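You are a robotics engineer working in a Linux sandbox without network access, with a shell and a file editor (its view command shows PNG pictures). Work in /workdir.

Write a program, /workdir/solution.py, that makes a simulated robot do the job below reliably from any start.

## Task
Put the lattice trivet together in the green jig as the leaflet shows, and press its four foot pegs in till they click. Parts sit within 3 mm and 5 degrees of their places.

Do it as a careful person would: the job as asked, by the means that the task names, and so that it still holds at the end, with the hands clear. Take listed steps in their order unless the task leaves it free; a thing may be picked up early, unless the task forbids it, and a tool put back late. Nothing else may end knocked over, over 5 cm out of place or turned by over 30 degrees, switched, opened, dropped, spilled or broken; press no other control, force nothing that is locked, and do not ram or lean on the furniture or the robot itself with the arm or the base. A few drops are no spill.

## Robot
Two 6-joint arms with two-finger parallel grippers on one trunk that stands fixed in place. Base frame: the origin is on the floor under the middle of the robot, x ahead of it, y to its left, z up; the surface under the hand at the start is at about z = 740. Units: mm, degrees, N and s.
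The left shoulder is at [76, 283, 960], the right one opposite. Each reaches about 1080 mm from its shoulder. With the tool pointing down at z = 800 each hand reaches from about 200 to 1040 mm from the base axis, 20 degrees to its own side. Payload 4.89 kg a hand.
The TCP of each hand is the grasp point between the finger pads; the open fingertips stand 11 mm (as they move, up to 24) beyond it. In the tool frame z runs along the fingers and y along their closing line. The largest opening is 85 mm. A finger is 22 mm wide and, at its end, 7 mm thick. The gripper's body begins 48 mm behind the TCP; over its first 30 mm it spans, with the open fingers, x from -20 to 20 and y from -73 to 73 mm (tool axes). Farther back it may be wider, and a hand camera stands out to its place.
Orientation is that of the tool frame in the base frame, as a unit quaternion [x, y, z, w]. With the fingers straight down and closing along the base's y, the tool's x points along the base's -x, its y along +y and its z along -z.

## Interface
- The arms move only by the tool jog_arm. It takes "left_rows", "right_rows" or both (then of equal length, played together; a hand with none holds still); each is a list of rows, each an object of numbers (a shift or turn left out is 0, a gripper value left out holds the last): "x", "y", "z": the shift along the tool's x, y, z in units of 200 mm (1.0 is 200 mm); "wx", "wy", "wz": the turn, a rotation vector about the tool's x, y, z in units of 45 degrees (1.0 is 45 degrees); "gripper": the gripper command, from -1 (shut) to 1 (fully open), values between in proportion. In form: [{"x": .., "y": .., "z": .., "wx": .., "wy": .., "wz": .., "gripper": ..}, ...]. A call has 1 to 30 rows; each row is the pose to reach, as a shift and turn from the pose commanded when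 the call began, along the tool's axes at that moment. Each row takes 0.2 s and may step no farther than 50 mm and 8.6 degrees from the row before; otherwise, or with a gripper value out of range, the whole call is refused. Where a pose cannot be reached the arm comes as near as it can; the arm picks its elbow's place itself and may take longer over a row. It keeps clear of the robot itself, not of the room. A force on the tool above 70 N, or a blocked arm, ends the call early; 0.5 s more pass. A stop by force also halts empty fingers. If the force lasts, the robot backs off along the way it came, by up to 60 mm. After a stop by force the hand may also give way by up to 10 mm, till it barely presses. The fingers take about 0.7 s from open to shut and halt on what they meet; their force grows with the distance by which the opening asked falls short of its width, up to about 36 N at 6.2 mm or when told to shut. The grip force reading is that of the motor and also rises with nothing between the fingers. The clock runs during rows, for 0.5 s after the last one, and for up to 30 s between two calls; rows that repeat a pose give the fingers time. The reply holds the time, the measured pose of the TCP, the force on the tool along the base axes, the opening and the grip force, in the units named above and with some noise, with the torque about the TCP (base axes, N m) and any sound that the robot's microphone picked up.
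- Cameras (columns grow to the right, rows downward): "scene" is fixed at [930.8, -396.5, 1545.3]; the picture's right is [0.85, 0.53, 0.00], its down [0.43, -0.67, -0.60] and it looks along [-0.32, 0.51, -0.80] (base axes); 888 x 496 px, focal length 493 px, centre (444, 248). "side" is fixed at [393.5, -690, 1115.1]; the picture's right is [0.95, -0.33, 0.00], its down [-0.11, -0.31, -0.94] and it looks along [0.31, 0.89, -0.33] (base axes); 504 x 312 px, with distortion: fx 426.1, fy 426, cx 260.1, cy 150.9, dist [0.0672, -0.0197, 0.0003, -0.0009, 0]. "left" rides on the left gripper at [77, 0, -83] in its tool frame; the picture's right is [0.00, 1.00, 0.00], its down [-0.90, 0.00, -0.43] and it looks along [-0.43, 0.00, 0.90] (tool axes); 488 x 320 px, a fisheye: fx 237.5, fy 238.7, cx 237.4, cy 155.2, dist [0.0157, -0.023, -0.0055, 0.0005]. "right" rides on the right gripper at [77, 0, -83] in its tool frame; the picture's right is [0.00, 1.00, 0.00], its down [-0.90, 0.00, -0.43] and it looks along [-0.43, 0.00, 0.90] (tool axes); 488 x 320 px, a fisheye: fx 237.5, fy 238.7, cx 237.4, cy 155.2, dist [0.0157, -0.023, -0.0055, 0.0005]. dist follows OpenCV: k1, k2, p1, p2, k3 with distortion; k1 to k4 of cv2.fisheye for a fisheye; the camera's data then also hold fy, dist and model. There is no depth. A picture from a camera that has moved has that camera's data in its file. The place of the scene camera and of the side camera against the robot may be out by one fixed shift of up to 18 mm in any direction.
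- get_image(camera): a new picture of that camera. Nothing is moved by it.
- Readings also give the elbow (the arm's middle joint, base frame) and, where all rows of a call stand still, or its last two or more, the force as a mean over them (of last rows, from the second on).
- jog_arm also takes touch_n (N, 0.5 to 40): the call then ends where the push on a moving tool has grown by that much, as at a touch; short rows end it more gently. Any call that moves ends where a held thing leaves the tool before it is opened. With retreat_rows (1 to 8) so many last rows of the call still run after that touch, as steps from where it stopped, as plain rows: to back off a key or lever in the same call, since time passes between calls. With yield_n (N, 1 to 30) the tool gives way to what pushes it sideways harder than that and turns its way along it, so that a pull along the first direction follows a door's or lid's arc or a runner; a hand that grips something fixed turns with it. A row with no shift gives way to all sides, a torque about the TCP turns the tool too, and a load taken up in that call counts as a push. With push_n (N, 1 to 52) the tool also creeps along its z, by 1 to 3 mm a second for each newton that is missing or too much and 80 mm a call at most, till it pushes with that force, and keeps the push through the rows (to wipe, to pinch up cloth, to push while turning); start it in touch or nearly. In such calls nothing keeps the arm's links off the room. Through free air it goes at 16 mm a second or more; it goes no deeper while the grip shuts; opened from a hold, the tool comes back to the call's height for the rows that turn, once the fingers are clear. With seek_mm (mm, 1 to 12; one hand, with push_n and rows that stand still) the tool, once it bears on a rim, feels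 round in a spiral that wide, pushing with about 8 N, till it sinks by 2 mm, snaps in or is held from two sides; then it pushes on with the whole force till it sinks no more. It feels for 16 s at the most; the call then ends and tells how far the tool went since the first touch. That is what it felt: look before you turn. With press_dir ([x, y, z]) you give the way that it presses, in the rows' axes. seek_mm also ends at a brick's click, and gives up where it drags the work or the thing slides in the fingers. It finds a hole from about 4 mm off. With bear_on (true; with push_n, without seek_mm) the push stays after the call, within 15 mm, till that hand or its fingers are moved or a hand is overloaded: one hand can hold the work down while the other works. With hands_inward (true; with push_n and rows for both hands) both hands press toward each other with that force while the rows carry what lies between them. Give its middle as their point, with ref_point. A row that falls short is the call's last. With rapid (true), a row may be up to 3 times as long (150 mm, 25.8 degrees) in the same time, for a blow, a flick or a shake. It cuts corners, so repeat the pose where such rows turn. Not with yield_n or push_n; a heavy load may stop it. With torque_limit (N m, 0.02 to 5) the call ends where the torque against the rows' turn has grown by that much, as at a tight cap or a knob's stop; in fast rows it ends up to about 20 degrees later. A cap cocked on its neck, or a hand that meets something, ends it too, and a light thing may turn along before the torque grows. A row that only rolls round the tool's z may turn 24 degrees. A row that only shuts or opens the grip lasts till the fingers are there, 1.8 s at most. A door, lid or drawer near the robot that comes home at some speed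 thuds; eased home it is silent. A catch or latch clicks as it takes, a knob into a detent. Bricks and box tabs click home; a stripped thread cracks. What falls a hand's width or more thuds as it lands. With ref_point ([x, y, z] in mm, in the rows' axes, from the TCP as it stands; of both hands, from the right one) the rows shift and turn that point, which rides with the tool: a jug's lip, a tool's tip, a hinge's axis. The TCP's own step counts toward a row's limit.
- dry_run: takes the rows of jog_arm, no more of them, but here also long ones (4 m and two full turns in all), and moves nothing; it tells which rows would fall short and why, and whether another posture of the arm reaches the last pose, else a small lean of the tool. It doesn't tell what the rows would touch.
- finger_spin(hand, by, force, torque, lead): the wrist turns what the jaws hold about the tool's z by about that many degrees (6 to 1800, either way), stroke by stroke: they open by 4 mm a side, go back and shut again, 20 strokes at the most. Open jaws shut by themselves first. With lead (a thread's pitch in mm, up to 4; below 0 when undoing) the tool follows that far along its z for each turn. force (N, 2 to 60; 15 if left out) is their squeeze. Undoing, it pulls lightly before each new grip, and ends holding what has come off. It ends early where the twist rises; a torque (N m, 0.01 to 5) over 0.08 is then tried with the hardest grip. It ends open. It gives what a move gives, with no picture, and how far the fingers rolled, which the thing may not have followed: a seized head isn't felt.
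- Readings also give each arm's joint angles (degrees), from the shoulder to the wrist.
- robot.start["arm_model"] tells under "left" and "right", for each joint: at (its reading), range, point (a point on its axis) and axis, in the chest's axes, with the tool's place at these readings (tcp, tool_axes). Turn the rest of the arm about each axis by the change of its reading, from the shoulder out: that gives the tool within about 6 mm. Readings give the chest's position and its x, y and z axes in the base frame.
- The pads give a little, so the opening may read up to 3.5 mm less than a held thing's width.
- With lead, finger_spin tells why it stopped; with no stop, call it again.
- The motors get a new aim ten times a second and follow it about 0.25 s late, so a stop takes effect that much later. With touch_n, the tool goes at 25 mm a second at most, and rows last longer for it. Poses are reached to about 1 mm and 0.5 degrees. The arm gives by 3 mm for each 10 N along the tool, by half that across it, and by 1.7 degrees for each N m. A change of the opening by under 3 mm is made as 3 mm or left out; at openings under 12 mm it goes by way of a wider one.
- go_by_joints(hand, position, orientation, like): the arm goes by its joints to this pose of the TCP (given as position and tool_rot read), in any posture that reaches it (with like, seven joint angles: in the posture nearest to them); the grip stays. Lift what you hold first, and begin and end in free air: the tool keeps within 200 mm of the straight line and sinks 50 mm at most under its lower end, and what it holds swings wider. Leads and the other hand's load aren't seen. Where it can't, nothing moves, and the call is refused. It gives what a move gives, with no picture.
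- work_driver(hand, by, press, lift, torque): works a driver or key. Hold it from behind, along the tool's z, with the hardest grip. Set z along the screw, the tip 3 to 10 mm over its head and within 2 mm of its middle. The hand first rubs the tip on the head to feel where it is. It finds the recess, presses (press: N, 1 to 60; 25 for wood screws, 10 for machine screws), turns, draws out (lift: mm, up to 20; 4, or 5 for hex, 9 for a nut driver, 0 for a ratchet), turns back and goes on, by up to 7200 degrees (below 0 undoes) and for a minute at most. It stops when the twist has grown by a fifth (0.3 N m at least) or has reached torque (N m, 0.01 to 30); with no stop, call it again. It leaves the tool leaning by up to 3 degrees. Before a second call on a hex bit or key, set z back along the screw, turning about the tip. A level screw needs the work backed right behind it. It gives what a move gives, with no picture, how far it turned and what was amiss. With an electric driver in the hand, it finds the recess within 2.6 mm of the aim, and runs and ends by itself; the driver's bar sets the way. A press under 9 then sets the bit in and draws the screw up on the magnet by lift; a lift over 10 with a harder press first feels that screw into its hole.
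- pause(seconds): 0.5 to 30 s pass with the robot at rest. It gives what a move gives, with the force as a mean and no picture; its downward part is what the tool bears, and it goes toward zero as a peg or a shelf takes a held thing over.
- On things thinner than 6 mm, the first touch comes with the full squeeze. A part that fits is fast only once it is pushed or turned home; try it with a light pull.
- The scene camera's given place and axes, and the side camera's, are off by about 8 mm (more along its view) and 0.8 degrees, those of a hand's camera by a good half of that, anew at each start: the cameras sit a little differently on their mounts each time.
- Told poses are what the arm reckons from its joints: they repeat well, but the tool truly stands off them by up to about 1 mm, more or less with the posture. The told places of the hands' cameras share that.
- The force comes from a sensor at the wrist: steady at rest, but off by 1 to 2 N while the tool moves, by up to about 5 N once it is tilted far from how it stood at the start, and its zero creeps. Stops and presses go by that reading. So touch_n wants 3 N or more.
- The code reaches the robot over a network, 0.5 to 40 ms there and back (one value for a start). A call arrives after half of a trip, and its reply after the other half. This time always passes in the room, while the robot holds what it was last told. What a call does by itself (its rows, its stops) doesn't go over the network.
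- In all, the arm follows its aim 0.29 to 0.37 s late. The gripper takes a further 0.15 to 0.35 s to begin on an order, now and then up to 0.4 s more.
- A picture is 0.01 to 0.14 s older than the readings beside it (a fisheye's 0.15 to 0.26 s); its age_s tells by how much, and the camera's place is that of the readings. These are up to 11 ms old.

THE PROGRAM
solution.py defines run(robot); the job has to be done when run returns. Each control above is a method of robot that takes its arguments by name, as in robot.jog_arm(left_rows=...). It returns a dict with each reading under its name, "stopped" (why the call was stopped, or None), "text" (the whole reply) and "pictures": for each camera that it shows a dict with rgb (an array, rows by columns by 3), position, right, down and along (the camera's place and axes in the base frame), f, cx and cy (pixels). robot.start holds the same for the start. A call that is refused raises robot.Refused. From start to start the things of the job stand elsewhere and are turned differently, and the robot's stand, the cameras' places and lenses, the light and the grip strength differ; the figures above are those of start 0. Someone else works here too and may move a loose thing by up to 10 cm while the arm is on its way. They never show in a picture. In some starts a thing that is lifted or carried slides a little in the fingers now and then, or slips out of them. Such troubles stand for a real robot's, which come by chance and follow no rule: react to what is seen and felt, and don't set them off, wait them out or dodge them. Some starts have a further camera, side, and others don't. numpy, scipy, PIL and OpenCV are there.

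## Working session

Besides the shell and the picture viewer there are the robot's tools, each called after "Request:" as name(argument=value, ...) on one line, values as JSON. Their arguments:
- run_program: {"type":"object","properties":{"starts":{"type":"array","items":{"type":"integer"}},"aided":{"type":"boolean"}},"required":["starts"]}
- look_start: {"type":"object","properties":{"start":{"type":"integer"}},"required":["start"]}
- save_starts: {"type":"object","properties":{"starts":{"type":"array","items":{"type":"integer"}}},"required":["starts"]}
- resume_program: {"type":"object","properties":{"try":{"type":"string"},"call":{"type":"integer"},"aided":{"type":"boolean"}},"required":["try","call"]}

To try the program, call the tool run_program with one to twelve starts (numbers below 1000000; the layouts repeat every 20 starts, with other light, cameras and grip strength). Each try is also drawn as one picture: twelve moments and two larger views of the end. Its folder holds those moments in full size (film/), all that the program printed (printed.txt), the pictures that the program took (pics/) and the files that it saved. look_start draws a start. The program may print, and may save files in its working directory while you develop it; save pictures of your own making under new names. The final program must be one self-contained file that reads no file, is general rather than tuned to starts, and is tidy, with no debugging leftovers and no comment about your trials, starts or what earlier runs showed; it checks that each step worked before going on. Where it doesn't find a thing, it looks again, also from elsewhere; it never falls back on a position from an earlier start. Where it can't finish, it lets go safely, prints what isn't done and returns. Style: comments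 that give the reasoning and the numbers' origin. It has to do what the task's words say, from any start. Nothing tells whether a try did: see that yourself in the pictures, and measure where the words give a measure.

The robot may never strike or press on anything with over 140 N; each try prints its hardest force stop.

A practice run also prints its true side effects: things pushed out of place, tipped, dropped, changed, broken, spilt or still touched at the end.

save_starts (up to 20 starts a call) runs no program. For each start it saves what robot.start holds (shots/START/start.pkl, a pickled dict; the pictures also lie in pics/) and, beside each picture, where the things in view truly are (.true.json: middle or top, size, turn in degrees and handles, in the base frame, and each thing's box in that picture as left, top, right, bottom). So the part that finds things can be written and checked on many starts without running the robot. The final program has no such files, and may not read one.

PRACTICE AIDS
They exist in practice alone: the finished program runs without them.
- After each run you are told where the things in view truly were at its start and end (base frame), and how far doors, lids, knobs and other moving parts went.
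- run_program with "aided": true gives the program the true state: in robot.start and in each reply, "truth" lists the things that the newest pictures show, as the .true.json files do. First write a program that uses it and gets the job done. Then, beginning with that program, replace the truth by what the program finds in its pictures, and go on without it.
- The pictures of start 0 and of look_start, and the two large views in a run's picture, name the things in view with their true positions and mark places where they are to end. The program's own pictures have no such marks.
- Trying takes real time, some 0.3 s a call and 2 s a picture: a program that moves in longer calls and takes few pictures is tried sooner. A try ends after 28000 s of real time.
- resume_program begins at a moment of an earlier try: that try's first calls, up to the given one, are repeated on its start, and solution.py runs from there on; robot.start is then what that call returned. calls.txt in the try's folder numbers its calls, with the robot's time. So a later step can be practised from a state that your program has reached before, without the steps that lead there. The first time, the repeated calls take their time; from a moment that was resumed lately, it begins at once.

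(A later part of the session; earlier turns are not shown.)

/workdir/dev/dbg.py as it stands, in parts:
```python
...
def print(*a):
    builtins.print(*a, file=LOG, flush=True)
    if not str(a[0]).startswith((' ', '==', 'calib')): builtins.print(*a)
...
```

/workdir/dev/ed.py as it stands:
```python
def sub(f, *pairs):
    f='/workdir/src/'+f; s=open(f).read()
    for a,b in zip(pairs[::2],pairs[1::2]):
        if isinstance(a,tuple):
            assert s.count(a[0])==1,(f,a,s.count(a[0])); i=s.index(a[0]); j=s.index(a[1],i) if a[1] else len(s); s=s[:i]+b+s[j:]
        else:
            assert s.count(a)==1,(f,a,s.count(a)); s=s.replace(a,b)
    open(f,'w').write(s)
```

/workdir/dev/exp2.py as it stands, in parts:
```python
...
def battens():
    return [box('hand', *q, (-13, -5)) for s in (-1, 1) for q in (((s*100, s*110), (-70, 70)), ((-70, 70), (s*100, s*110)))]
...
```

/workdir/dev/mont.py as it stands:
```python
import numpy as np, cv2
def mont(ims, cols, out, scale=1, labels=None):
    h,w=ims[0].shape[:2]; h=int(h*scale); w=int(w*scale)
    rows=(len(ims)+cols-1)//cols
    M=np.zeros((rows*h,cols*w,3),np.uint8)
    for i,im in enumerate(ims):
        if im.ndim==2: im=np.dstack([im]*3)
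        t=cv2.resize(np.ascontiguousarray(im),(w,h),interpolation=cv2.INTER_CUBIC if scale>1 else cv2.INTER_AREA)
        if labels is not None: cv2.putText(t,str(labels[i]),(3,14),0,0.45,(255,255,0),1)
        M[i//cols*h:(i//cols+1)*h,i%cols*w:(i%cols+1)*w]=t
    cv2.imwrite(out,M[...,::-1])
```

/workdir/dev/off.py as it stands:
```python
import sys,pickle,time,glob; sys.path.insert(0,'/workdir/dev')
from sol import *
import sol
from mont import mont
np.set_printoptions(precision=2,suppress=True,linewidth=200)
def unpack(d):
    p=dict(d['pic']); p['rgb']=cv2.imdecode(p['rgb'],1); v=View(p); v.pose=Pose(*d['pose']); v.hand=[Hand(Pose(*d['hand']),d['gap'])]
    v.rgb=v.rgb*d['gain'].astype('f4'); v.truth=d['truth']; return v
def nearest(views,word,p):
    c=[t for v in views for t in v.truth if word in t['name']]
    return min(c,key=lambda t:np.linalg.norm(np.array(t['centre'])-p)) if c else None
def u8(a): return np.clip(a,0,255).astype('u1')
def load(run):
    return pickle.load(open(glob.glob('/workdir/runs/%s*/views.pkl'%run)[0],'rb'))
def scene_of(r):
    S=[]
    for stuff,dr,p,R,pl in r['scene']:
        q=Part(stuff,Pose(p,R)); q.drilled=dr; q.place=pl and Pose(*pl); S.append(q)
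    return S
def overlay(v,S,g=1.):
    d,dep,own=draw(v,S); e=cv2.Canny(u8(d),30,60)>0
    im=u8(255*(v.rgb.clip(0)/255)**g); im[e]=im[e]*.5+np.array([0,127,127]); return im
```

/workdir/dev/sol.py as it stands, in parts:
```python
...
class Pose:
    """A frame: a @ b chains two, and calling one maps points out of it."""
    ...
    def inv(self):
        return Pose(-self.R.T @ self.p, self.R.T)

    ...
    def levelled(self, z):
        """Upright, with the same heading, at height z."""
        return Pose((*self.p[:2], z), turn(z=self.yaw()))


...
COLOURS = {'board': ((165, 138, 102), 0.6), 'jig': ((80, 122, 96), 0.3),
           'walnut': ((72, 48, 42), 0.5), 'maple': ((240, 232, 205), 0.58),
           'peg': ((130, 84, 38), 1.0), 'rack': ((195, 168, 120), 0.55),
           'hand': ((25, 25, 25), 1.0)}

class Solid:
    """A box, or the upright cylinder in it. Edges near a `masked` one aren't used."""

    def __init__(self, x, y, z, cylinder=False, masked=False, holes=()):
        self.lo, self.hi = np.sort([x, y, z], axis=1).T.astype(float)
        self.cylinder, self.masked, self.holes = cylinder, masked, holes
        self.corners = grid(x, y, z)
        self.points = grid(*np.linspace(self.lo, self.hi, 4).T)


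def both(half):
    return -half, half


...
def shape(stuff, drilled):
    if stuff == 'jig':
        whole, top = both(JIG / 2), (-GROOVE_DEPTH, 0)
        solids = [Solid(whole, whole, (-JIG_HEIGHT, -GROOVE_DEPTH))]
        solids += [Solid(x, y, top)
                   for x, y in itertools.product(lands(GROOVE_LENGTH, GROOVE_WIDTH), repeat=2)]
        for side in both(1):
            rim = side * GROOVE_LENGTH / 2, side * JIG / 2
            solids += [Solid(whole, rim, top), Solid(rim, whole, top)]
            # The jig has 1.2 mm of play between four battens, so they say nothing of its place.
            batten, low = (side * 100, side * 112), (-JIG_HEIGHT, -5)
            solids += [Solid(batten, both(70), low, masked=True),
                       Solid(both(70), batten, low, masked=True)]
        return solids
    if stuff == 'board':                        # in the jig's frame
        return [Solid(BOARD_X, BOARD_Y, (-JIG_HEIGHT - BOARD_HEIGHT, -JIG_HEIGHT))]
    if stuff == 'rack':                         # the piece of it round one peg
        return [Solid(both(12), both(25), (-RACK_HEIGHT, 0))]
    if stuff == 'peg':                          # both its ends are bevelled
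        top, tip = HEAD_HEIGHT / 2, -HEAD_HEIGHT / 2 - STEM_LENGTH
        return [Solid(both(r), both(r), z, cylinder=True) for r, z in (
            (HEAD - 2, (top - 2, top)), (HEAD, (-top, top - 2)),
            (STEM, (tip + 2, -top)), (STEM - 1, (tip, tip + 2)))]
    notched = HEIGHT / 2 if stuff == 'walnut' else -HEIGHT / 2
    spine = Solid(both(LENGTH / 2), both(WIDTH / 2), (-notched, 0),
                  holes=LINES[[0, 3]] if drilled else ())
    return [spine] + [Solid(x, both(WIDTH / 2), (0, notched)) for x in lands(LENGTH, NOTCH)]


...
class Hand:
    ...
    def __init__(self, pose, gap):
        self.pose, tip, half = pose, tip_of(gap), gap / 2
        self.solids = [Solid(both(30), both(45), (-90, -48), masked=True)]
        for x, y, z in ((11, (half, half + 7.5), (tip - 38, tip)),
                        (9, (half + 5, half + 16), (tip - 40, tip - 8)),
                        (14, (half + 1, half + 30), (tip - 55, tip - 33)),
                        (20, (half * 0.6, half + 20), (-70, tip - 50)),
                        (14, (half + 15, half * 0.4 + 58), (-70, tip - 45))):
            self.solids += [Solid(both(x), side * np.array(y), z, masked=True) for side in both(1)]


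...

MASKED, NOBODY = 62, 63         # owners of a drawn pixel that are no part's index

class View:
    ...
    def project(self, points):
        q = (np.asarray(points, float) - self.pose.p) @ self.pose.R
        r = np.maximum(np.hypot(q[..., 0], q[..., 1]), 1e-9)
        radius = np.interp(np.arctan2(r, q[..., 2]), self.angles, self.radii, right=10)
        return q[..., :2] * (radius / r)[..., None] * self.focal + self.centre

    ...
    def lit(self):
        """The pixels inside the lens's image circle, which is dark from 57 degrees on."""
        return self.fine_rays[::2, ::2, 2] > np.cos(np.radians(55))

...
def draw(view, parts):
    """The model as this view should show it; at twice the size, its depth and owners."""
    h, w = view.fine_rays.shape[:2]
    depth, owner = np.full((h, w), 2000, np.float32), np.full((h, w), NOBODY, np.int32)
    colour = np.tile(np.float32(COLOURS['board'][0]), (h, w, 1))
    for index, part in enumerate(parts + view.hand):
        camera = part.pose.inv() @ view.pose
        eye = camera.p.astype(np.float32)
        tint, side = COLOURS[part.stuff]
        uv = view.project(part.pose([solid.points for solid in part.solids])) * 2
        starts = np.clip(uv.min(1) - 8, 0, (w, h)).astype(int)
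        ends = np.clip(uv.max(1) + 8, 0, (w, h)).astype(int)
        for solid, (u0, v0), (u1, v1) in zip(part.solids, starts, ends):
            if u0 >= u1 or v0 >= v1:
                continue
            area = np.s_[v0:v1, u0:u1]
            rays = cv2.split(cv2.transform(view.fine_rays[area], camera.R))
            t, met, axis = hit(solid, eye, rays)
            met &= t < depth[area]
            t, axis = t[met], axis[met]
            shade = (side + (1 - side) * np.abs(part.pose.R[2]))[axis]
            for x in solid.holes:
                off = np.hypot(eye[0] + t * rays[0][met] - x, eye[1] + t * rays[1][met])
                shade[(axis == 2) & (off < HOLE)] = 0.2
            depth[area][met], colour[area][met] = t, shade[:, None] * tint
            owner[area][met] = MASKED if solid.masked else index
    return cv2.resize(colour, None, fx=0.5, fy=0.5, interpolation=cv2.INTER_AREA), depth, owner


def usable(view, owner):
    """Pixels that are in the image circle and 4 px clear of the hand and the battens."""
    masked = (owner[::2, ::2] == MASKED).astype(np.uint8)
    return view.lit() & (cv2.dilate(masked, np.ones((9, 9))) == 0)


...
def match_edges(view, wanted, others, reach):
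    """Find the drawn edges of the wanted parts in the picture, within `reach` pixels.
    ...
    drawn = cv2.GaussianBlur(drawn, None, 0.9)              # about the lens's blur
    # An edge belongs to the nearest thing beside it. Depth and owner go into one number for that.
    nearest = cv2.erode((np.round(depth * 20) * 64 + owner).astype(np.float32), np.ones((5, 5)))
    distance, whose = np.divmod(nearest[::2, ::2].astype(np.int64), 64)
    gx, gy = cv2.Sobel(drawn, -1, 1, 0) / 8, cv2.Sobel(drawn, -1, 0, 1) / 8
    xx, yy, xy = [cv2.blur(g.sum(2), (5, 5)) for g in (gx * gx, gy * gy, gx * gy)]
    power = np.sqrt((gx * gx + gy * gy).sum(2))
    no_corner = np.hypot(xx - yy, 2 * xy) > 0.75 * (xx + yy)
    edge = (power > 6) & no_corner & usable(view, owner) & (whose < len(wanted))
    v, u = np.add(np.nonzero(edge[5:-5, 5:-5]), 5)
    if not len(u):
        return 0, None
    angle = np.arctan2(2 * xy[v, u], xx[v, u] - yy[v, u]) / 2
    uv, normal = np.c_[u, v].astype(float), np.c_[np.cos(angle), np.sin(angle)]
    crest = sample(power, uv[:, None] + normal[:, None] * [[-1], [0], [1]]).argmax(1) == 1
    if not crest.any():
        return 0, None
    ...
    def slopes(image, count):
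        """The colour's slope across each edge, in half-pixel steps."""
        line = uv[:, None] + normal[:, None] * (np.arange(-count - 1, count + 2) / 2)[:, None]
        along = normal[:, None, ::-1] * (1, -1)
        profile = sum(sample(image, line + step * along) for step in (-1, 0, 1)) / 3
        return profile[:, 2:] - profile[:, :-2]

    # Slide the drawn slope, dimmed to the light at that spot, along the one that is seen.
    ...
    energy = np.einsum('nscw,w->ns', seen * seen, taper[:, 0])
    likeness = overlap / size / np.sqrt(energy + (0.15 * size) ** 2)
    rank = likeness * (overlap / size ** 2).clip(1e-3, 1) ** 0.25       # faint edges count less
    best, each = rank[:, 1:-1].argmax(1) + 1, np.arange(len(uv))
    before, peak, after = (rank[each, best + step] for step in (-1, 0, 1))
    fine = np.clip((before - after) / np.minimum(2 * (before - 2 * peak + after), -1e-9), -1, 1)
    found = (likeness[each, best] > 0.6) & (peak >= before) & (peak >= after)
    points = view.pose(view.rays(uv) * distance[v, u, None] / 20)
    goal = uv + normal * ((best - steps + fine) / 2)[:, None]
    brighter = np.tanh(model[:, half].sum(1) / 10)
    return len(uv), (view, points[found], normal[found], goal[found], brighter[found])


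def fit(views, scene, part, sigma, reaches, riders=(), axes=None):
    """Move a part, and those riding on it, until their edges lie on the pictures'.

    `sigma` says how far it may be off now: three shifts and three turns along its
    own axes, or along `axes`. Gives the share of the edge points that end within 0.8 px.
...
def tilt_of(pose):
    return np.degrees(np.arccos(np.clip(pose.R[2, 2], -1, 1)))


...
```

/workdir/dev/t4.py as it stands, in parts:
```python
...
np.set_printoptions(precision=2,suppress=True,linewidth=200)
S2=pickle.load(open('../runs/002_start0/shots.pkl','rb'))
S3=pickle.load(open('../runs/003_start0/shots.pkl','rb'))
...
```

```bash
cd /workdir/dev; cat > t22.py <<'E'
from off import *
R=load('012_start64')
ims=[]
for i in (30,31):
    r=R[i]; v=unpack(r['view']); S=scene_of(r)
    ims+= [cv2.resize(u8(v.rgb),None,fx=1.6,fy=1.6), cv2.resize(overlay(v,S),None,fx=1.6,fy=1.6)]
cv2.imwrite('/tmp/a.png',np.vstack([np.hstack(ims[:2]),np.hstack(ims[2:])])[...,::-1])
E
python3 t22.py
```

```text
(no output)
```

View /tmp/a.png

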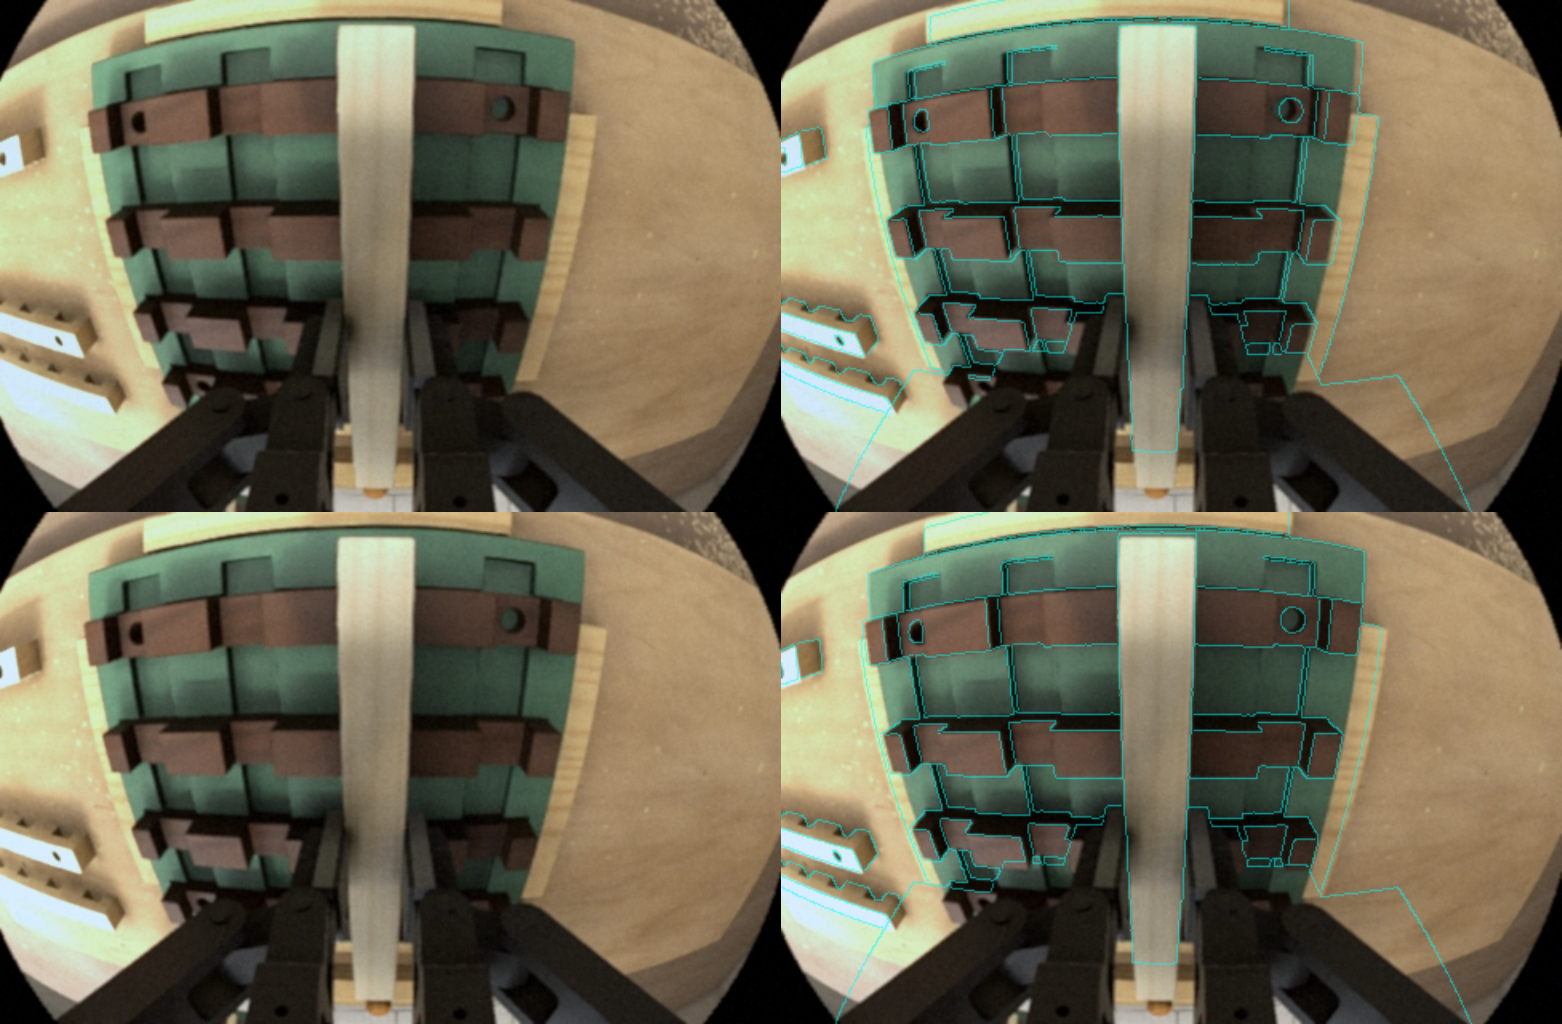

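```bash
cd /workdir/dev; cat > t22.py <<'E'
from off import *
R=load('012_start64')
ims=[]
for i in (30,31):
    r=R[i]; v=unpack(r['view']); S=scene_of(r); part=[p for p in S if p.stuff not in('jig','board','rack')][r['load']]
    fit([v],S,S[0],(3,3,1,.3,.3,1),(4,2),riders=[p for p in S if p.place])
    n,(w,pts,nor,goal,br)=match_edges(v,[part],[p for p in S if p is not part],4)
    off=v.centre-w.centre; uv=v.project(pts); goal=goal+off
    sl=((v.project(pts+part.pose.R[:,0]*.1)-uv)*nor).sum(1)/.1; miss=((goal-uv)*nor).sum(1)
    print(n,len(pts),'info',(sl**2).sum(),'pull',(sl*miss).sum()/(sl**2).sum())
    for k in np.argsort(-abs(sl))[:14]: print(uv[k],nor[k],'%.2f %.2f'%(sl[k],miss[k]))
    im=cv2.resize(u8(v.rgb),None,fx=3,fy=3)
    for a,g,s in zip(uv,goal,sl): cv2.circle(im,tuple((a*3+1).astype(int)),1,(255,0,0) if abs(s)>.3 else (0,0,255),-1)
    ims.append(im[:,500:950])
cv2.imwrite('/tmp/a.png',np.hstack(ims)[...,::-1])
E
python3 t22.py
```

```text
322 322 info 3.9220151403308745 pull -0.38368734322183057
[212. 124.] [ 0.97 -0.25] -0.51 0.37
[212. 123.] [ 0.97 -0.24] -0.51 0.51
[212. 125.] [ 0.98 -0.21] -0.43 0.19
[259.  19.] [ 0.99 -0.13] -0.38 -0.35
[257. 124.] [0.98 0.2 ] 0.37 -0.69
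[211.  19.] [0.99 0.14] 0.35 0.32
[212. 126.] [ 0.99 -0.17] -0.33 0.04
[257. 125.] [0.98 0.17] 0.31 -0.52
[257. 123.] [0.99 0.17] 0.31 -0.74
[255. 164.] [ 0.99 -0.1 ] -0.30 -0.32
[258.  84.] [ 1.   -0.09] -0.30 -0.37
[255. 163.] [ 1.  -0.1] -0.30 -0.19
[212. 122.] [ 0.99 -0.15] -0.29 0.48
[259.  47.] [0.99 0.13] 0.29 -0.45
330 330 info 4.183446186121941 pull -0.3369181561625013
[212. 125.] [ 0.97 -0.24] -0.48 0.79
[212. 126.] [ 0.97 -0.23] -0.46 0.60
[210.  16.] [0.98 0.18] 0.45 1.39
[212. 124.] [ 0.98 -0.21] -0.43 0.83
[256. 125.] [0.98 0.2 ] 0.39 -0.27
[256. 124.] [0.98 0.2 ] 0.39 -0.37
[212. 127.] [ 0.98 -0.2 ] -0.39 0.37
[258.  45.] [0.99 0.15] 0.35 -0.09
[258.  46.] [0.99 0.14] 0.32 0.05
[256. 126.] [0.98 0.17] 0.32 -0.11
[211.  82.] [0.99 0.1 ] 0.30 0.16
[211.  83.] [1.  0.1] 0.30 0.10
[259.  16.] [ 0.99 -0.11] -0.30 -1.03
[210.  47.] [ 0.99 -0.12] -0.30 0.58
```

View /tmp/a.png

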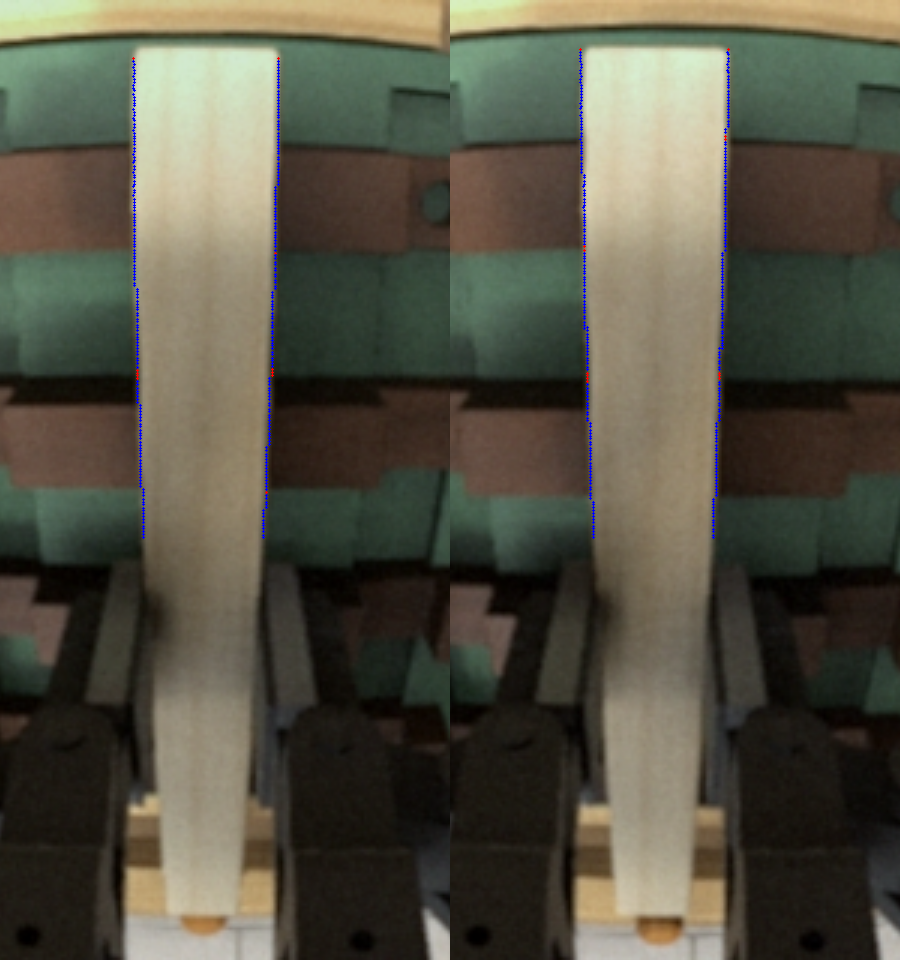

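```bash
cd /workdir/dev; cp -r ../src /tmp/src_012; for d in ../runs/012_*; do awk -v d=$d '/\[view/{v=$2} /== /{n=$2" "$3} /load 1 /{ if (match($0,/\] [01]\.[0-9][0-9] @/)) {s=substr($0,RSTART+2,4); if (n !~ /foot/ && s<0.7) print d,v,n,s}}' $d/log.txt; done | awk '{print $1,$2,$3,$4,$5}' | sed 's/..\/runs\///' | column -c 200
```

```text
bash: column: command not found
```

```bash
cd /workdir/dev; for d in ../runs/012_*; do awk -v d=$d '/\[view/{v=$2} /== /{n=$2" "$3} /load 1 /{ if (match($0,/\] [01]\.[0-9][0-9] @/)) {s=substr($0,RSTART+2,4); if (n !~ /foot/ && s+0<0.62) print d,v,n,s}}' $d/log.txt; done | sed 's/..\/runs\///' | paste - - -
```

```text
012_start60 19] drilled walnut 0.60	012_start60 21] drilled walnut 0.46	012_start60 22] drilled walnut 0.48
012_start60 27] plain walnut 0.57	012_start60 28] plain walnut 0.55	012_start61 24] drilled walnut 0.52
012_start61 25] drilled walnut 0.52	012_start61 27] drilled walnut 0.53	012_start61 28] drilled walnut 0.51
012_start61 30] plain walnut 0.52	012_start61 31] plain walnut 0.32	012_start61 31] plain walnut 0.47
012_start61 33] plain walnut 0.50	012_start61 34] plain walnut 0.47	012_start62 19] drilled walnut 0.60
012_start62 21] drilled walnut 0.52	012_start62 22] drilled walnut 0.49	012_start62 27] plain walnut 0.59
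012_start62 28] plain walnut 0.60	012_start63 31] drilled walnut 0.50	012_start63 32] drilled walnut 0.53
012_start63 34] drilled walnut 0.49	012_start63 35] drilled walnut 0.49	012_start63 38] plain walnut 0.58
012_start63 40] plain walnut 0.51	012_start63 41] plain walnut 0.52	012_start64 21] drilled walnut 0.51
012_start64 22] drilled walnut 0.54	012_start64 27] plain walnut 0.60	012_start64 28] plain walnut 0.61
012_start65 23] drilled walnut 0.56	012_start65 24] drilled walnut 0.57	012_start65 29] plain walnut 0.51
012_start65 30] plain walnut 0.50	012_start65 32] plain walnut 0.58	012_start65 33] plain walnut 0.57
012_start66 18] drilled walnut 0.51	012_start66 19] drilled walnut 0.51	012_start66 21] drilled walnut 0.51
012_start66 22] drilled walnut 0.51	012_start66 24] plain walnut 0.55	012_start66 25] plain walnut 0.53
012_start66 27] plain walnut 0.50	012_start66 28] plain walnut 0.49	012_start67 29] drilled walnut 0.52
012_start67 30] drilled walnut 0.50	012_start67 32] plain walnut 0.43	012_start67 33] plain walnut 0.38
012_start67 33] plain walnut 0.43	012_start67 35] plain walnut 0.49	012_start67 36] plain walnut 0.45
012_start68 18] drilled walnut 0.58	012_start68 19] drilled walnut 0.58	012_start68 32] plain walnut 0.50
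012_start68 33] plain walnut 0.49	012_start69 18] drilled walnut 0.46	012_start69 19] drilled walnut 0.45
012_start69 21] drilled walnut 0.42	012_start69 22] drilled walnut 0.47	012_start69 24] plain walnut 0.53
012_start69 25] plain walnut 0.52	012_start69 27] plain walnut 0.51	012_start69 28] plain walnut 0.51
012_start70 18] drilled walnut 0.53	012_start70 19] drilled walnut 0.46	012_start70 29] drilled walnut 0.55
012_start70 30] drilled walnut 0.54	012_start70 32] plain walnut 0.61	012_start70 33] plain walnut 0.59
012_start70 35] plain walnut 0.56	012_start70 36] plain walnut 0.52	012_start71 18] drilled walnut 0.58
012_start71 19] drilled walnut 0.51	012_start71 21] drilled walnut 0.56	012_start71 22] drilled walnut 0.53
012_start71 27] plain walnut 0.52	012_start71 28] plain walnut 0.48	
```

```bash
cd /workdir/dev; cat > t23.py <<'E'
from off import *
ims=[]
for run,i in (('012_start61',31),('012_start67',33),('012_start69',21)):
    r=load(run)[i]; v=unpack(r['view']); S=scene_of(r); part=[p for p in S if p.stuff not in('jig','board','rack')][r['load']]
    fit([v],S,S[0],(3,3,1,.3,.3,1),(4,2),riders=[p for p in S if p.place])
    s=fit([v],S,part,(3,1,0,.3,0,.5),(8,4,2))
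    n,(w,pts,nor,goal,br)=match_edges(v,[part],[p for p in S if p is not part],2)
    off=v.centre-w.centre; uv=v.project(pts); goal=goal+off; miss=((goal-uv)*nor).sum(1)
    print(n,len(pts),s)
    im=cv2.resize(u8(255*(v.rgb/255)**.6),None,fx=3,fy=3); raw=im.copy()
    for a,m in zip(uv,miss): cv2.circle(im,tuple((a*3+1).astype(int)),1,(255,0,0) if abs(m)>.8 else (0,255,255),-1)
    d=cv2.resize(u8(255*(draw(v,S)[0]/255)**.6),None,fx=3,fy=3)
    ims+=[raw[:700,600:850],im[:700,600:850],d[:700,600:850]]
cv2.imwrite('/tmp/a.png',np.hstack(ims)[...,::-1])
E
python3 t23.py
```

```text
529 247 0.32
530 340 0.38461538461538464
665 351 0.4292168674698795
```

View /tmp/a.png

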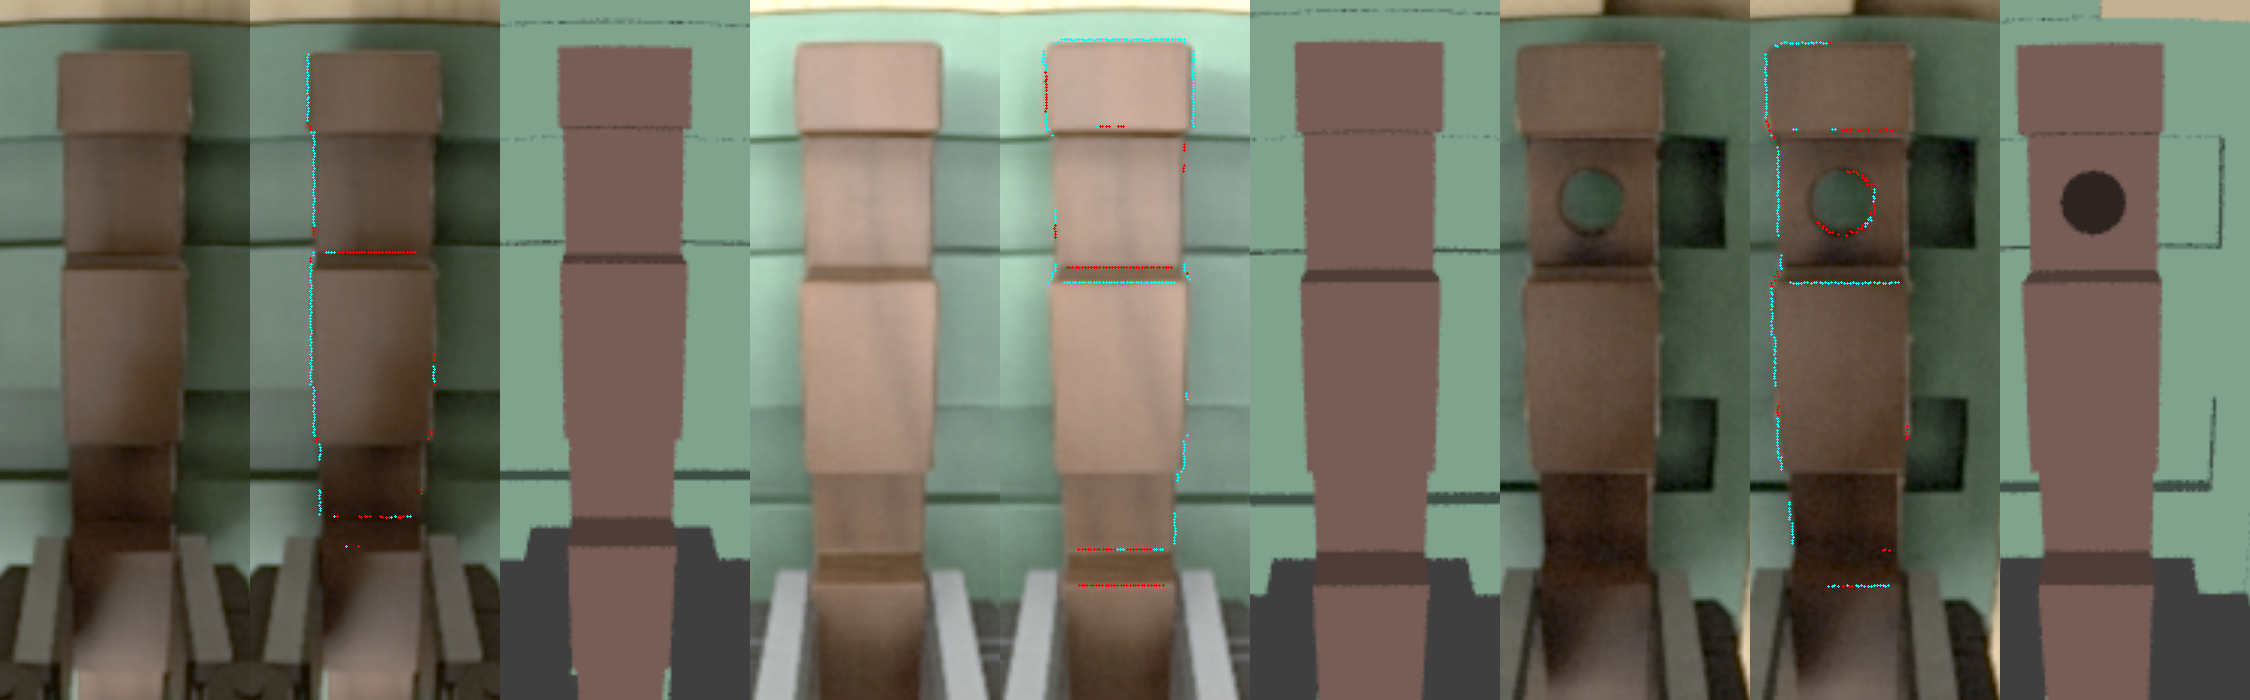

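```bash
cd /workdir/dev; cat > bench.py <<'E'
"""in-hand sight accuracy over recorded runs: model (load - jig) vs truth"""
from off import *
import re,os,multiprocessing as mp
def one(run):
    out=[]
    R=pickle.load(open(run,'rb')); held=None; prev=None
    for i,r in enumerate(R):
        if r['load'] is None: held=None; continue
        S=scene_of(r); part=[p for p in S if p.stuff not in('jig','board','rack')][r['load']]
        v=unpack(r['view']); hand=v.hand[0].pose
        if held is None: held=Pose(*r['held'])
        part.pose=hand@held
        if np.abs(S[0].pose.inv()(part.pose.p)[:2]).max()>80 or tilt_of(part.pose)>3: continue
        riders=[p for p in S if p.place]; S[0].pose=S[0].pose.levelled(r['level'])
        for p in riders: p.pose=S[0].pose@p.place
        sj=fit([v],S,S[0],(3,3,1,.3,.3,1),(4,2),riders=riders)
        b=part.pose
        s=fit([v],S,part,(3,1,0,.3,0,.5),(4,2) if part.stuff=='peg' else (8,4,2),axes=hand.R)
        held=hand.inv()@part.pose
        me=part.pose.p-(part.pose.R[:,2]*8 if part.stuff=='peg' else 0)
        t=nearest([v],part.stuff,me); tj=nearest([v],'jig',S[0].pose.p)
        if t is None: continue
        ref=[(np.array(x['centre'])-p.pose.p) for p in riders if p.stuff!='peg' for x in [nearest([v],p.stuff,p.pose.p)] if x and np.linalg.norm(np.array(x['centre'])-p.pose.p)<6]
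        if tj: ref=[np.array(tj['centre'])-S[0].pose((0,0,-6.5))]
        if not ref: continue
        e=(me-t['centre']+np.mean(ref,0))@hand.R
        out.append((run.split('/')[3],i,part.stuff,sj,s,e,(part.pose.p-b.p)@hand.R))
    return out
if __name__=='__main__':
    runs=sorted(sum([glob.glob('/workdir/runs/%s*/views.pkl'%a) for a in (sys.argv[2:] or ['011','012'])],[]))
    with mp.Pool(2) as P: O=sum(P.map(one,runs,1),[])
    pickle.dump(O,open('/tmp/bench_%s.pkl'%sys.argv[1],'wb'))
    q=lambda a:np.percentile(a,[0,2,10,50])
    print('jig',q([o[3] for o in O]))
    for st in ('walnut','maple','peg'):
        A=[o for o in O if o[2]==st]; E=np.array([o[5] for o in A]); ok=abs(E[:,2])<1.6; E=E[ok]
        print(st,len(A),ok.sum(),'support',q([o[4] for o in A]),'mean',E.mean(0),'sd',E.std(0),'max',abs(E).max(0),'95%',np.percentile(abs(E),95,axis=0))
E
cd ..; cat src/[a-z]_*.py > dev/sol.py; cd dev; export OMP_NUM_THREADS=1; python3 -c "
from off import *
print(load('012_start64')[30]['view']['truth'][:2])"; time python3 bench.py old 012
```

```text
[{'name': 'drilled walnut slat', 'centre': [535.0, 20.0, 777.0], 'size': [180.0, 18.0, 20.0], 'yaw': -90.0, 'tilt': 0, 'foot_top_z': [767.0, 787.0]}, {'name': 'drilled maple slat', 'centre': [652.0, -225.0, 769.0], 'size': [180.0, 18.0, 20.0], 'yaw': -92.0, 'tilt': 0, 'foot_top_z': [759.0, 779.0]}]
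jig [0.6  0.69 0.73 0.81]
walnut 96 96 support [0.32 0.42 0.47 0.53] mean [-0.23 -0.11 -0.01] sd [0.4  0.58 0.53] max [1.11 1.64 1.57] 95% [0.98 1.19 1.27]
maple 101 93 support [0.9  0.91 0.98 1.  ] mean [-0.11 -0.17 -0.02] sd [0.78 0.39 0.48] max [3.56 1.18 1.38] 95% [1.37 0.88 0.94]
peg 96 96 support [0.34 0.44 0.49 0.91] mean [-0.85 -0.08  0.14] sd [0.68 0.4  0.55] max [2.42 1.16 1.57] 95% [2.02 0.7  1.18]
real	0m57.256s
user	1m48.777s
sys	0m2.084s
```

```bash
cd /workdir/dev; python3 - <<'E'
from ed import sub
sub('a_model.py',
"""           'peg': ((130, 84, 38), 1.0), 'rack': ((195, 168, 120), 0.55),
           'hand': ((25, 25, 25), 1.0)}""",
"""           'peg': ((130, 84, 38), 1.0), 'rack': ((195, 168, 120), 0.55),
           'batten': ((195, 168, 120), 0.55), 'hand': ((25, 25, 25), 1.0)}""",
'''    """A box, or the upright cylinder in it. Edges near a `masked` one aren't used."""

    def __init__(self, x, y, z, cylinder=False, masked=False, holes=()):
        self.lo, self.hi = np.sort([x, y, z], axis=1).T.astype(float)
        self.cylinder, self.masked, self.holes = cylinder, masked, holes''',
'''    """A box, or the upright cylinder in it. One that is only known roughly names its `mask`."""

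    def __init__(self, x, y, z, cylinder=False, mask=None, holes=()):
        self.lo, self.hi = np.sort([x, y, z], axis=1).T.astype(float)
        self.cylinder, self.mask, self.holes = cylinder, mask, holes''',
"""Solid(batten, both(70), low, masked=True),
                       Solid(both(70), batten, low, masked=True)]""",
"""Solid(batten, both(70), low, mask='batten'),
                       Solid(both(70), batten, low, mask='batten')]""",
"(-90, -48), masked=True)]","(-90, -48), mask='hand')]",
"side * np.array(y), z, masked=True)","side * np.array(y), z, mask='hand')")
sub('b_vision.py',
"        tint, side = COLOURS[part.stuff]\n","",
"            shade = (side + (1 - side)","            tint, side = COLOURS[solid.mask or part.stuff]\n            shade = (side + (1 - side)",
"MASKED if solid.masked else index","MASKED if solid.mask else index",
'''def usable(view, owner):
    """Pixels that are in the image circle and 4 px clear of the hand and the battens."""
    masked = (owner[::2, ::2] == MASKED).astype(np.uint8)
    return view.lit() & (cv2.dilate(masked, np.ones((9, 9))) == 0)
''','''def usable(view, owner, depth=0, distance=0):
    """Pixels in the image circle that are 4 px clear of what is masked, or well in front of it."""
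    masked = np.where(owner == MASKED, depth, np.inf)[::2, ::2].astype(np.float32)
    return view.lit() & (cv2.erode(masked, np.ones((9, 9))) > distance + 15)
''',
"usable(view, owner) & (whose < len(wanted))","usable(view, owner, depth, distance / 20) & (whose < len(wanted))",
"""    goal = uv + normal * ((best - steps + fine) / 2)[:, None]
""","""    goal = uv + normal * ((best - steps + fine) / 2)[:, None]
    # A straight edge runs along an axis of its part. A normal that is off that, as beside
    # a crossing edge, would seem to tell where the part lies along it.
    runs = view.project(points[:, None] + wanted[0].pose.R.T) - uv[:, None]
    runs /= np.linalg.norm(runs, axis=2, keepdims=True) + 1e-9
    askew = np.einsum('nak,nk->na', runs, normal)
    axis = each, np.abs(askew).argmin(1)
    normal = normal - (askew[axis] * (np.abs(askew[axis]) < 0.3))[:, None] * runs[axis]
""")
E
cd ..; cat src/[a-z]_*.py > dev/sol.py; cd dev; export OMP_NUM_THREADS=1; time python3 bench.py a 012
```

```text
jig [0.6  0.68 0.73 0.82]
walnut 96 95 support [0.35 0.42 0.47 0.53] mean [-0.23 -0.12 -0.  ] sd [0.41 0.58 0.51] max [1.12 1.66 1.46] 95% [0.99 1.2  0.99]
maple 101 93 support [0.91 0.91 0.97 1.  ] mean [-0.22 -0.18 -0.04] sd [0.48 0.39 0.48] max [1.38 1.19 1.38] 95% [1.1  0.88 0.95]
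peg 96 96 support [0.36 0.44 0.48 0.91] mean [-0.84 -0.07  0.14] sd [0.67 0.41 0.55] max [2.42 1.22 1.57] 95% [2.   0.71 1.18]
real	0m48.962s
user	1m31.094s
sys	0m2.079s
```

```bash
cd /workdir/dev; python3 - <<'E'
from ed import sub
sub('b_vision.py',
'''        """The colour's slope across each edge, in half-pixel steps."""
''','''        """The colour's slope across each edge, in half-pixel steps.

        Shadows can turn a step in brightness round, but hardly one in hue, so that counts more.
        """
''',
"""        return profile[:, 2:] - profile[:, :-2]
""","""        slope, grey = profile[:, 2:] - profile[:, :-2], profile.mean(1, keepdims=True) + 1
        return slope - KK * grey * (slope * grey).sum(2, keepdims=True) / (grey * grey).sum(2, keepdims=True)
""",
"MASKED, NOBODY = 62, 63","import os; KK = float(os.environ.get('KK', 0.6))\nMASKED, NOBODY = 62, 63")
E
cd ..; cat src/[a-z]_*.py > dev/sol.py; cd dev; export OMP_NUM_THREADS=1; for k in 0.5 0.7 0.85; do echo $k; KK=$k python3 bench.py k$k 012; done
```

```text
0.5
jig [0.64 0.71 0.76 0.85]
walnut 96 96 support [0.44 0.5  0.52 0.63] mean [-0.24 -0.12 -0.03] sd [0.4  0.53 0.53] max [1.13 1.46 1.57] 95% [0.96 1.11 1.27]
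maple 101 93 support [0.91 0.91 0.97 1.  ] mean [-0.2  -0.18 -0.05] sd [0.47 0.39 0.47] max [1.35 1.26 1.4 ] 95% [1.08 0.91 0.95]
peg 96 96 support [0.4  0.45 0.5  0.94] mean [-0.89 -0.09  0.16] sd [0.67 0.4  0.56] max [2.46 1.23 1.53] 95% [2.07 0.73 1.21]
0.7
jig [0.67 0.73 0.79 0.88]
walnut 96 96 support [0.48 0.51 0.54 0.71] mean [-0.23 -0.12 -0.04] sd [0.39 0.47 0.53] max [1.11 1.27 1.56] 95% [0.9  0.98 1.31]
maple 101 93 support [0.9  0.91 0.98 1.  ] mean [-0.17 -0.18 -0.06] sd [0.46 0.4  0.47] max [1.29 1.35 1.44] 95% [1.02 0.94 0.97]
peg 96 96 support [0.42 0.44 0.5  0.92] mean [-0.92 -0.09  0.14] sd [0.68 0.41 0.56] max [2.55 1.25 1.5 ] 95% [2.09 0.71 1.25]
0.85
jig [0.53 0.64 0.72 0.84]
walnut 96 96 support [0.41 0.44 0.5  0.66] mean [-0.19 -0.09 -0.03] sd [0.35 0.44 0.53] max [1.12 1.08 1.55] 95% [0.74 0.87 1.33]
maple 101 93 support [0.88 0.9  0.92 0.99] mean [-0.12 -0.18 -0.03] sd [0.47 0.4  0.48] max [1.25 1.35 1.53] 95% [0.96 0.93 0.97]
peg 96 96 support [0.4  0.44 0.52 0.89] mean [-0.9  -0.08  0.12] sd [0.71 0.41 0.55] max [2.61 1.23 1.45] 95% [2.14 0.76 1.25]
```

```bash
cd /workdir/dev; python3 - <<'E'
from ed import sub
sub('b_vision.py',"slope - KK * grey","slope - 0.7 * grey","import os; KK = float(os.environ.get('KK', 0.6))\n","")
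E
cd ..; cat src/[a-z]_*.py > dev/sol.py; cd dev; cat > t24.py <<'E'
from off import *
O=pickle.load(open('/tmp/bench_k0.7.pkl','rb'))
A=[o for o in O if o[2]=='peg']
for o in A[::2]: print(o[0],o[1],'%.2f'%o[4],o[5],o[6][:2], 'before %.1f'%(o[5][0]-o[6][0]))
E
python3 t24.py
```

```text
012_start60 43 0.53 [-2.2  -0.02  1.25] [-0.99  0.08] before -1.2
012_start60 46 1.00 [-0.55 -1.03 -0.92] [ 0.09 -0.04] before -0.6
012_start60 49 0.98 [-1.2   0.59 -0.13] [ 0.25 -0.  ] before -1.5
012_start60 52 1.00 [-1.88  0.42  0.82] [-0.1  -0.13] before -1.8
012_start61 48 0.55 [-1.15  0.09 -0.09] [-0.4  -0.08] before -0.8
012_start61 51 1.00 [-1.62 -0.1   0.7 ] [-0.34 -0.1 ] before -1.3
012_start61 54 0.78 [-1.08  0.53  0.49] [0.57 0.21] before -1.7
012_start61 57 0.98 [-0.71 -0.28  0.3 ] [0.28 0.12] before -1.0
012_start62 42 0.51 [-1.63  0.2  -0.4 ] [-0.52 -0.07] before -1.1
012_start62 45 0.95 [-1.09 -0.6  -0.22] [0.1  0.05] before -1.2
012_start62 48 1.00 [-0.16  0.2  -0.2 ] [ 0.04 -0.06] before -0.2
012_start62 51 1.00 [-0.73 -0.22  0.32] [-0.31  0.29] before -0.4
012_start63 55 0.49 [-1.59  0.17 -0.34] [ 0.13 -0.01] before -1.7
012_start63 58 0.87 [-0.77 -0.12  0.51] [0.01 0.02] before -0.8
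012_start63 61 0.96 [-1.17 -0.44 -0.1 ] [-0.2   0.32] before -1.0
012_start63 64 0.83 [-0.65 -0.24  0.53] [-0.51  0.19] before -0.1
012_start64 52 0.52 [-1.16 -0.42 -0.09] [-0.35 -0.2 ] before -0.8
012_start64 55 0.87 [-0.16 -0.08 -1.25] [ 0.85 -0.02] before -1.0
012_start64 58 0.67 [-0.32 -0.39 -0.08] [ 0.25 -0.32] before -0.6
012_start64 61 1.00 [-0.97 -0.49  1.5 ] [-0.18  0.09] before -0.8
012_start65 57 0.44 [-1.85 -0.7   0.26] [-0.75 -0.01] before -1.1
012_start65 60 1.00 [-1.92 -0.03  0.5 ] [-0.72  0.03] before -1.2
012_start65 63 0.83 [-0.08  0.25  0.43] [-0.14  0.15] before 0.1
012_start65 66 0.95 [-2.4  -0.52  0.75] [-0.87 -0.01] before -1.5
012_start66 42 0.42 [-1.67 -0.13 -0.13] [-0.36 -0.07] before -1.3
012_start66 45 0.92 [-0.07  0.12 -1.32] [ 0.65 -0.01] before -0.7
012_start66 48 0.89 [-0.9  -0.32  0.12] [-0.68  0.07] before -0.2
012_start66 51 0.98 [-1.6  -0.47  0.88] [-0.39 -0.05] before -1.2
012_start67 50 0.45 [-1.04 -0.54  0.36] [-0.2 -0.2] before -0.8
012_start67 53 1.00 [-0.37 -0.67 -0.29] [-0.12 -0.17] before -0.3
012_start67 56 0.98 [-0.3  -0.05 -0.65] [ 0.45 -0.07] before -0.8
012_start67 59 1.00 [-0.27 -0.74  0.61] [-0.32 -0.02] before 0.1
012_start68 48 0.65 [-0.34  0.32 -0.03] [-0.37 -0.07] before 0.0
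012_start68 51 1.00 [-1.12  0.44  0.22] [-0.63 -0.08] before -0.5
012_start68 54 1.00 [-0.17 -0.58  0.42] [ 0.49 -0.07] before -0.7
012_start68 57 1.00 [-0.79 -0.16  0.16] [-0.19 -0.07] before -0.6
012_start69 42 0.50 [-1.42  0.03  0.32] [-0.84 -0.08] before -0.6
012_start69 45 1.00 [-0.68 -0.1  -0.82] [-0.21  0.07] before -0.5
012_start69 48 1.00 [-1.1  -0.15  0.4 ] [-0.08 -0.04] before -1.0
012_start69 51 0.98 [-1.72  0.61  1.2 ] [-0.37 -0.03] before -1.3
012_start70 50 0.47 [-1.05  0.4   0.26] [-0.87  0.02] before -0.2
012_start70 53 1.00 [-1.13  0.49 -0.38] [-0.86 -0.05] before -0.3
012_start70 56 0.68 [-1.26 -0.31  0.36] [ 0.67 -0.06] before -1.9
012_start70 59 0.98 [ 0.24  0.02 -0.9 ] [0.44 0.05] before -0.2
012_start71 42 0.68 [-0.54  0.22 -0.41] [-0.49  0.3 ] before -0.0
012_start71 45 0.98 [ 0.54 -0.02 -1.32] [-0.22  0.42] before 0.8
012_start71 48 0.94 [-1.55 -0.51  0.93] [0.08 0.11] before -1.6
012_start71 51 0.93 [-0.86 -0.26  0.06] [0.2 0.1] before -1.1
```

```bash
cd /workdir/dev; cat > t25.py <<'E'
from off import *
ims=[]
for run,i in (('012_start60',46),('012_start60',52),('012_start69',48),('012_start67',53),('012_start65',60)):
    r=load(run)[i]; v=unpack(r['view']); S=scene_of(r); part=[p for p in S if p.stuff not in('jig','board','rack')][r['load']]
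    fit([v],S,S[0],(3,3,1,.3,.3,1),(4,2),riders=[p for p in S if p.place])
    s=fit([v],S,part,(3,1,0,.3,0,.5),(4,2),axes=v.hand[0].pose.R)
    n,(w,pts,nor,goal,br)=match_edges(v,[part],[p for p in S if p is not part],2)
    off=v.centre-w.centre; uv=v.project(pts); goal=goal+off; miss=((goal-uv)*nor).sum(1)
    c=v.project(part.pose.p).astype(int); sl=np.s_[c[1]-40:c[1]+30,c[0]-22:c[0]+22]
    im=cv2.resize(u8(255*(v.rgb[sl]/255)**.6),None,fx=8,fy=8,interpolation=cv2.INTER_CUBIC); raw=im.copy()
    for a,m in zip(uv,miss): cv2.circle(im,tuple(((a-(c[0]-22,c[1]-40))*8+4).astype(int)),2,(255,0,0) if abs(m)>.8 else (0,255,255),-1)
    d=cv2.resize(u8(255*(draw(v,S)[0][sl]/255)**.6),None,fx=8,fy=8,interpolation=cv2.INTER_CUBIC)
    ims+=[np.vstack([im,d])]
    print(nearest([v],'peg',part.pose.p))
cv2.imwrite('/tmp/a.png',np.hstack(ims)[...,::-1])
E
python3 t25.py
```

```text
{'name': 'foot peg', 'centre': [584.0, 0.0, 812.0], 'size': [16.0, 16.0, 29.0], 'yaw': -90.0, 'tilt': 0, 'foot_top_z': [798.0, 827.0]}
{'name': 'foot peg', 'centre': [582.0, 138.0, 814.0], 'size': [16.0, 16.0, 29.0], 'yaw': -107.0, 'tilt': 1, 'foot_top_z': [799.0, 829.0]}
{'name': 'foot peg', 'centre': [723.0, 189.0, 812.0], 'size': [16.0, 16.0, 29.0], 'yaw': -91.0, 'tilt': 0, 'foot_top_z': [797.0, 826.0]}
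{'name': 'foot peg', 'centre': [585.0, -48.0, 813.0], 'size': [16.0, 16.0, 29.0], 'yaw': -89.0, 'tilt': 1, 'foot_top_z': [798.0, 828.0]}
{'name': 'foot peg', 'centre': [584.0, 1.0, 813.0], 'size': [16.0, 16.0, 29.0], 'yaw': -91.0, 'tilt': 0, 'foot_top_z': [798.0, 827.0]}
```

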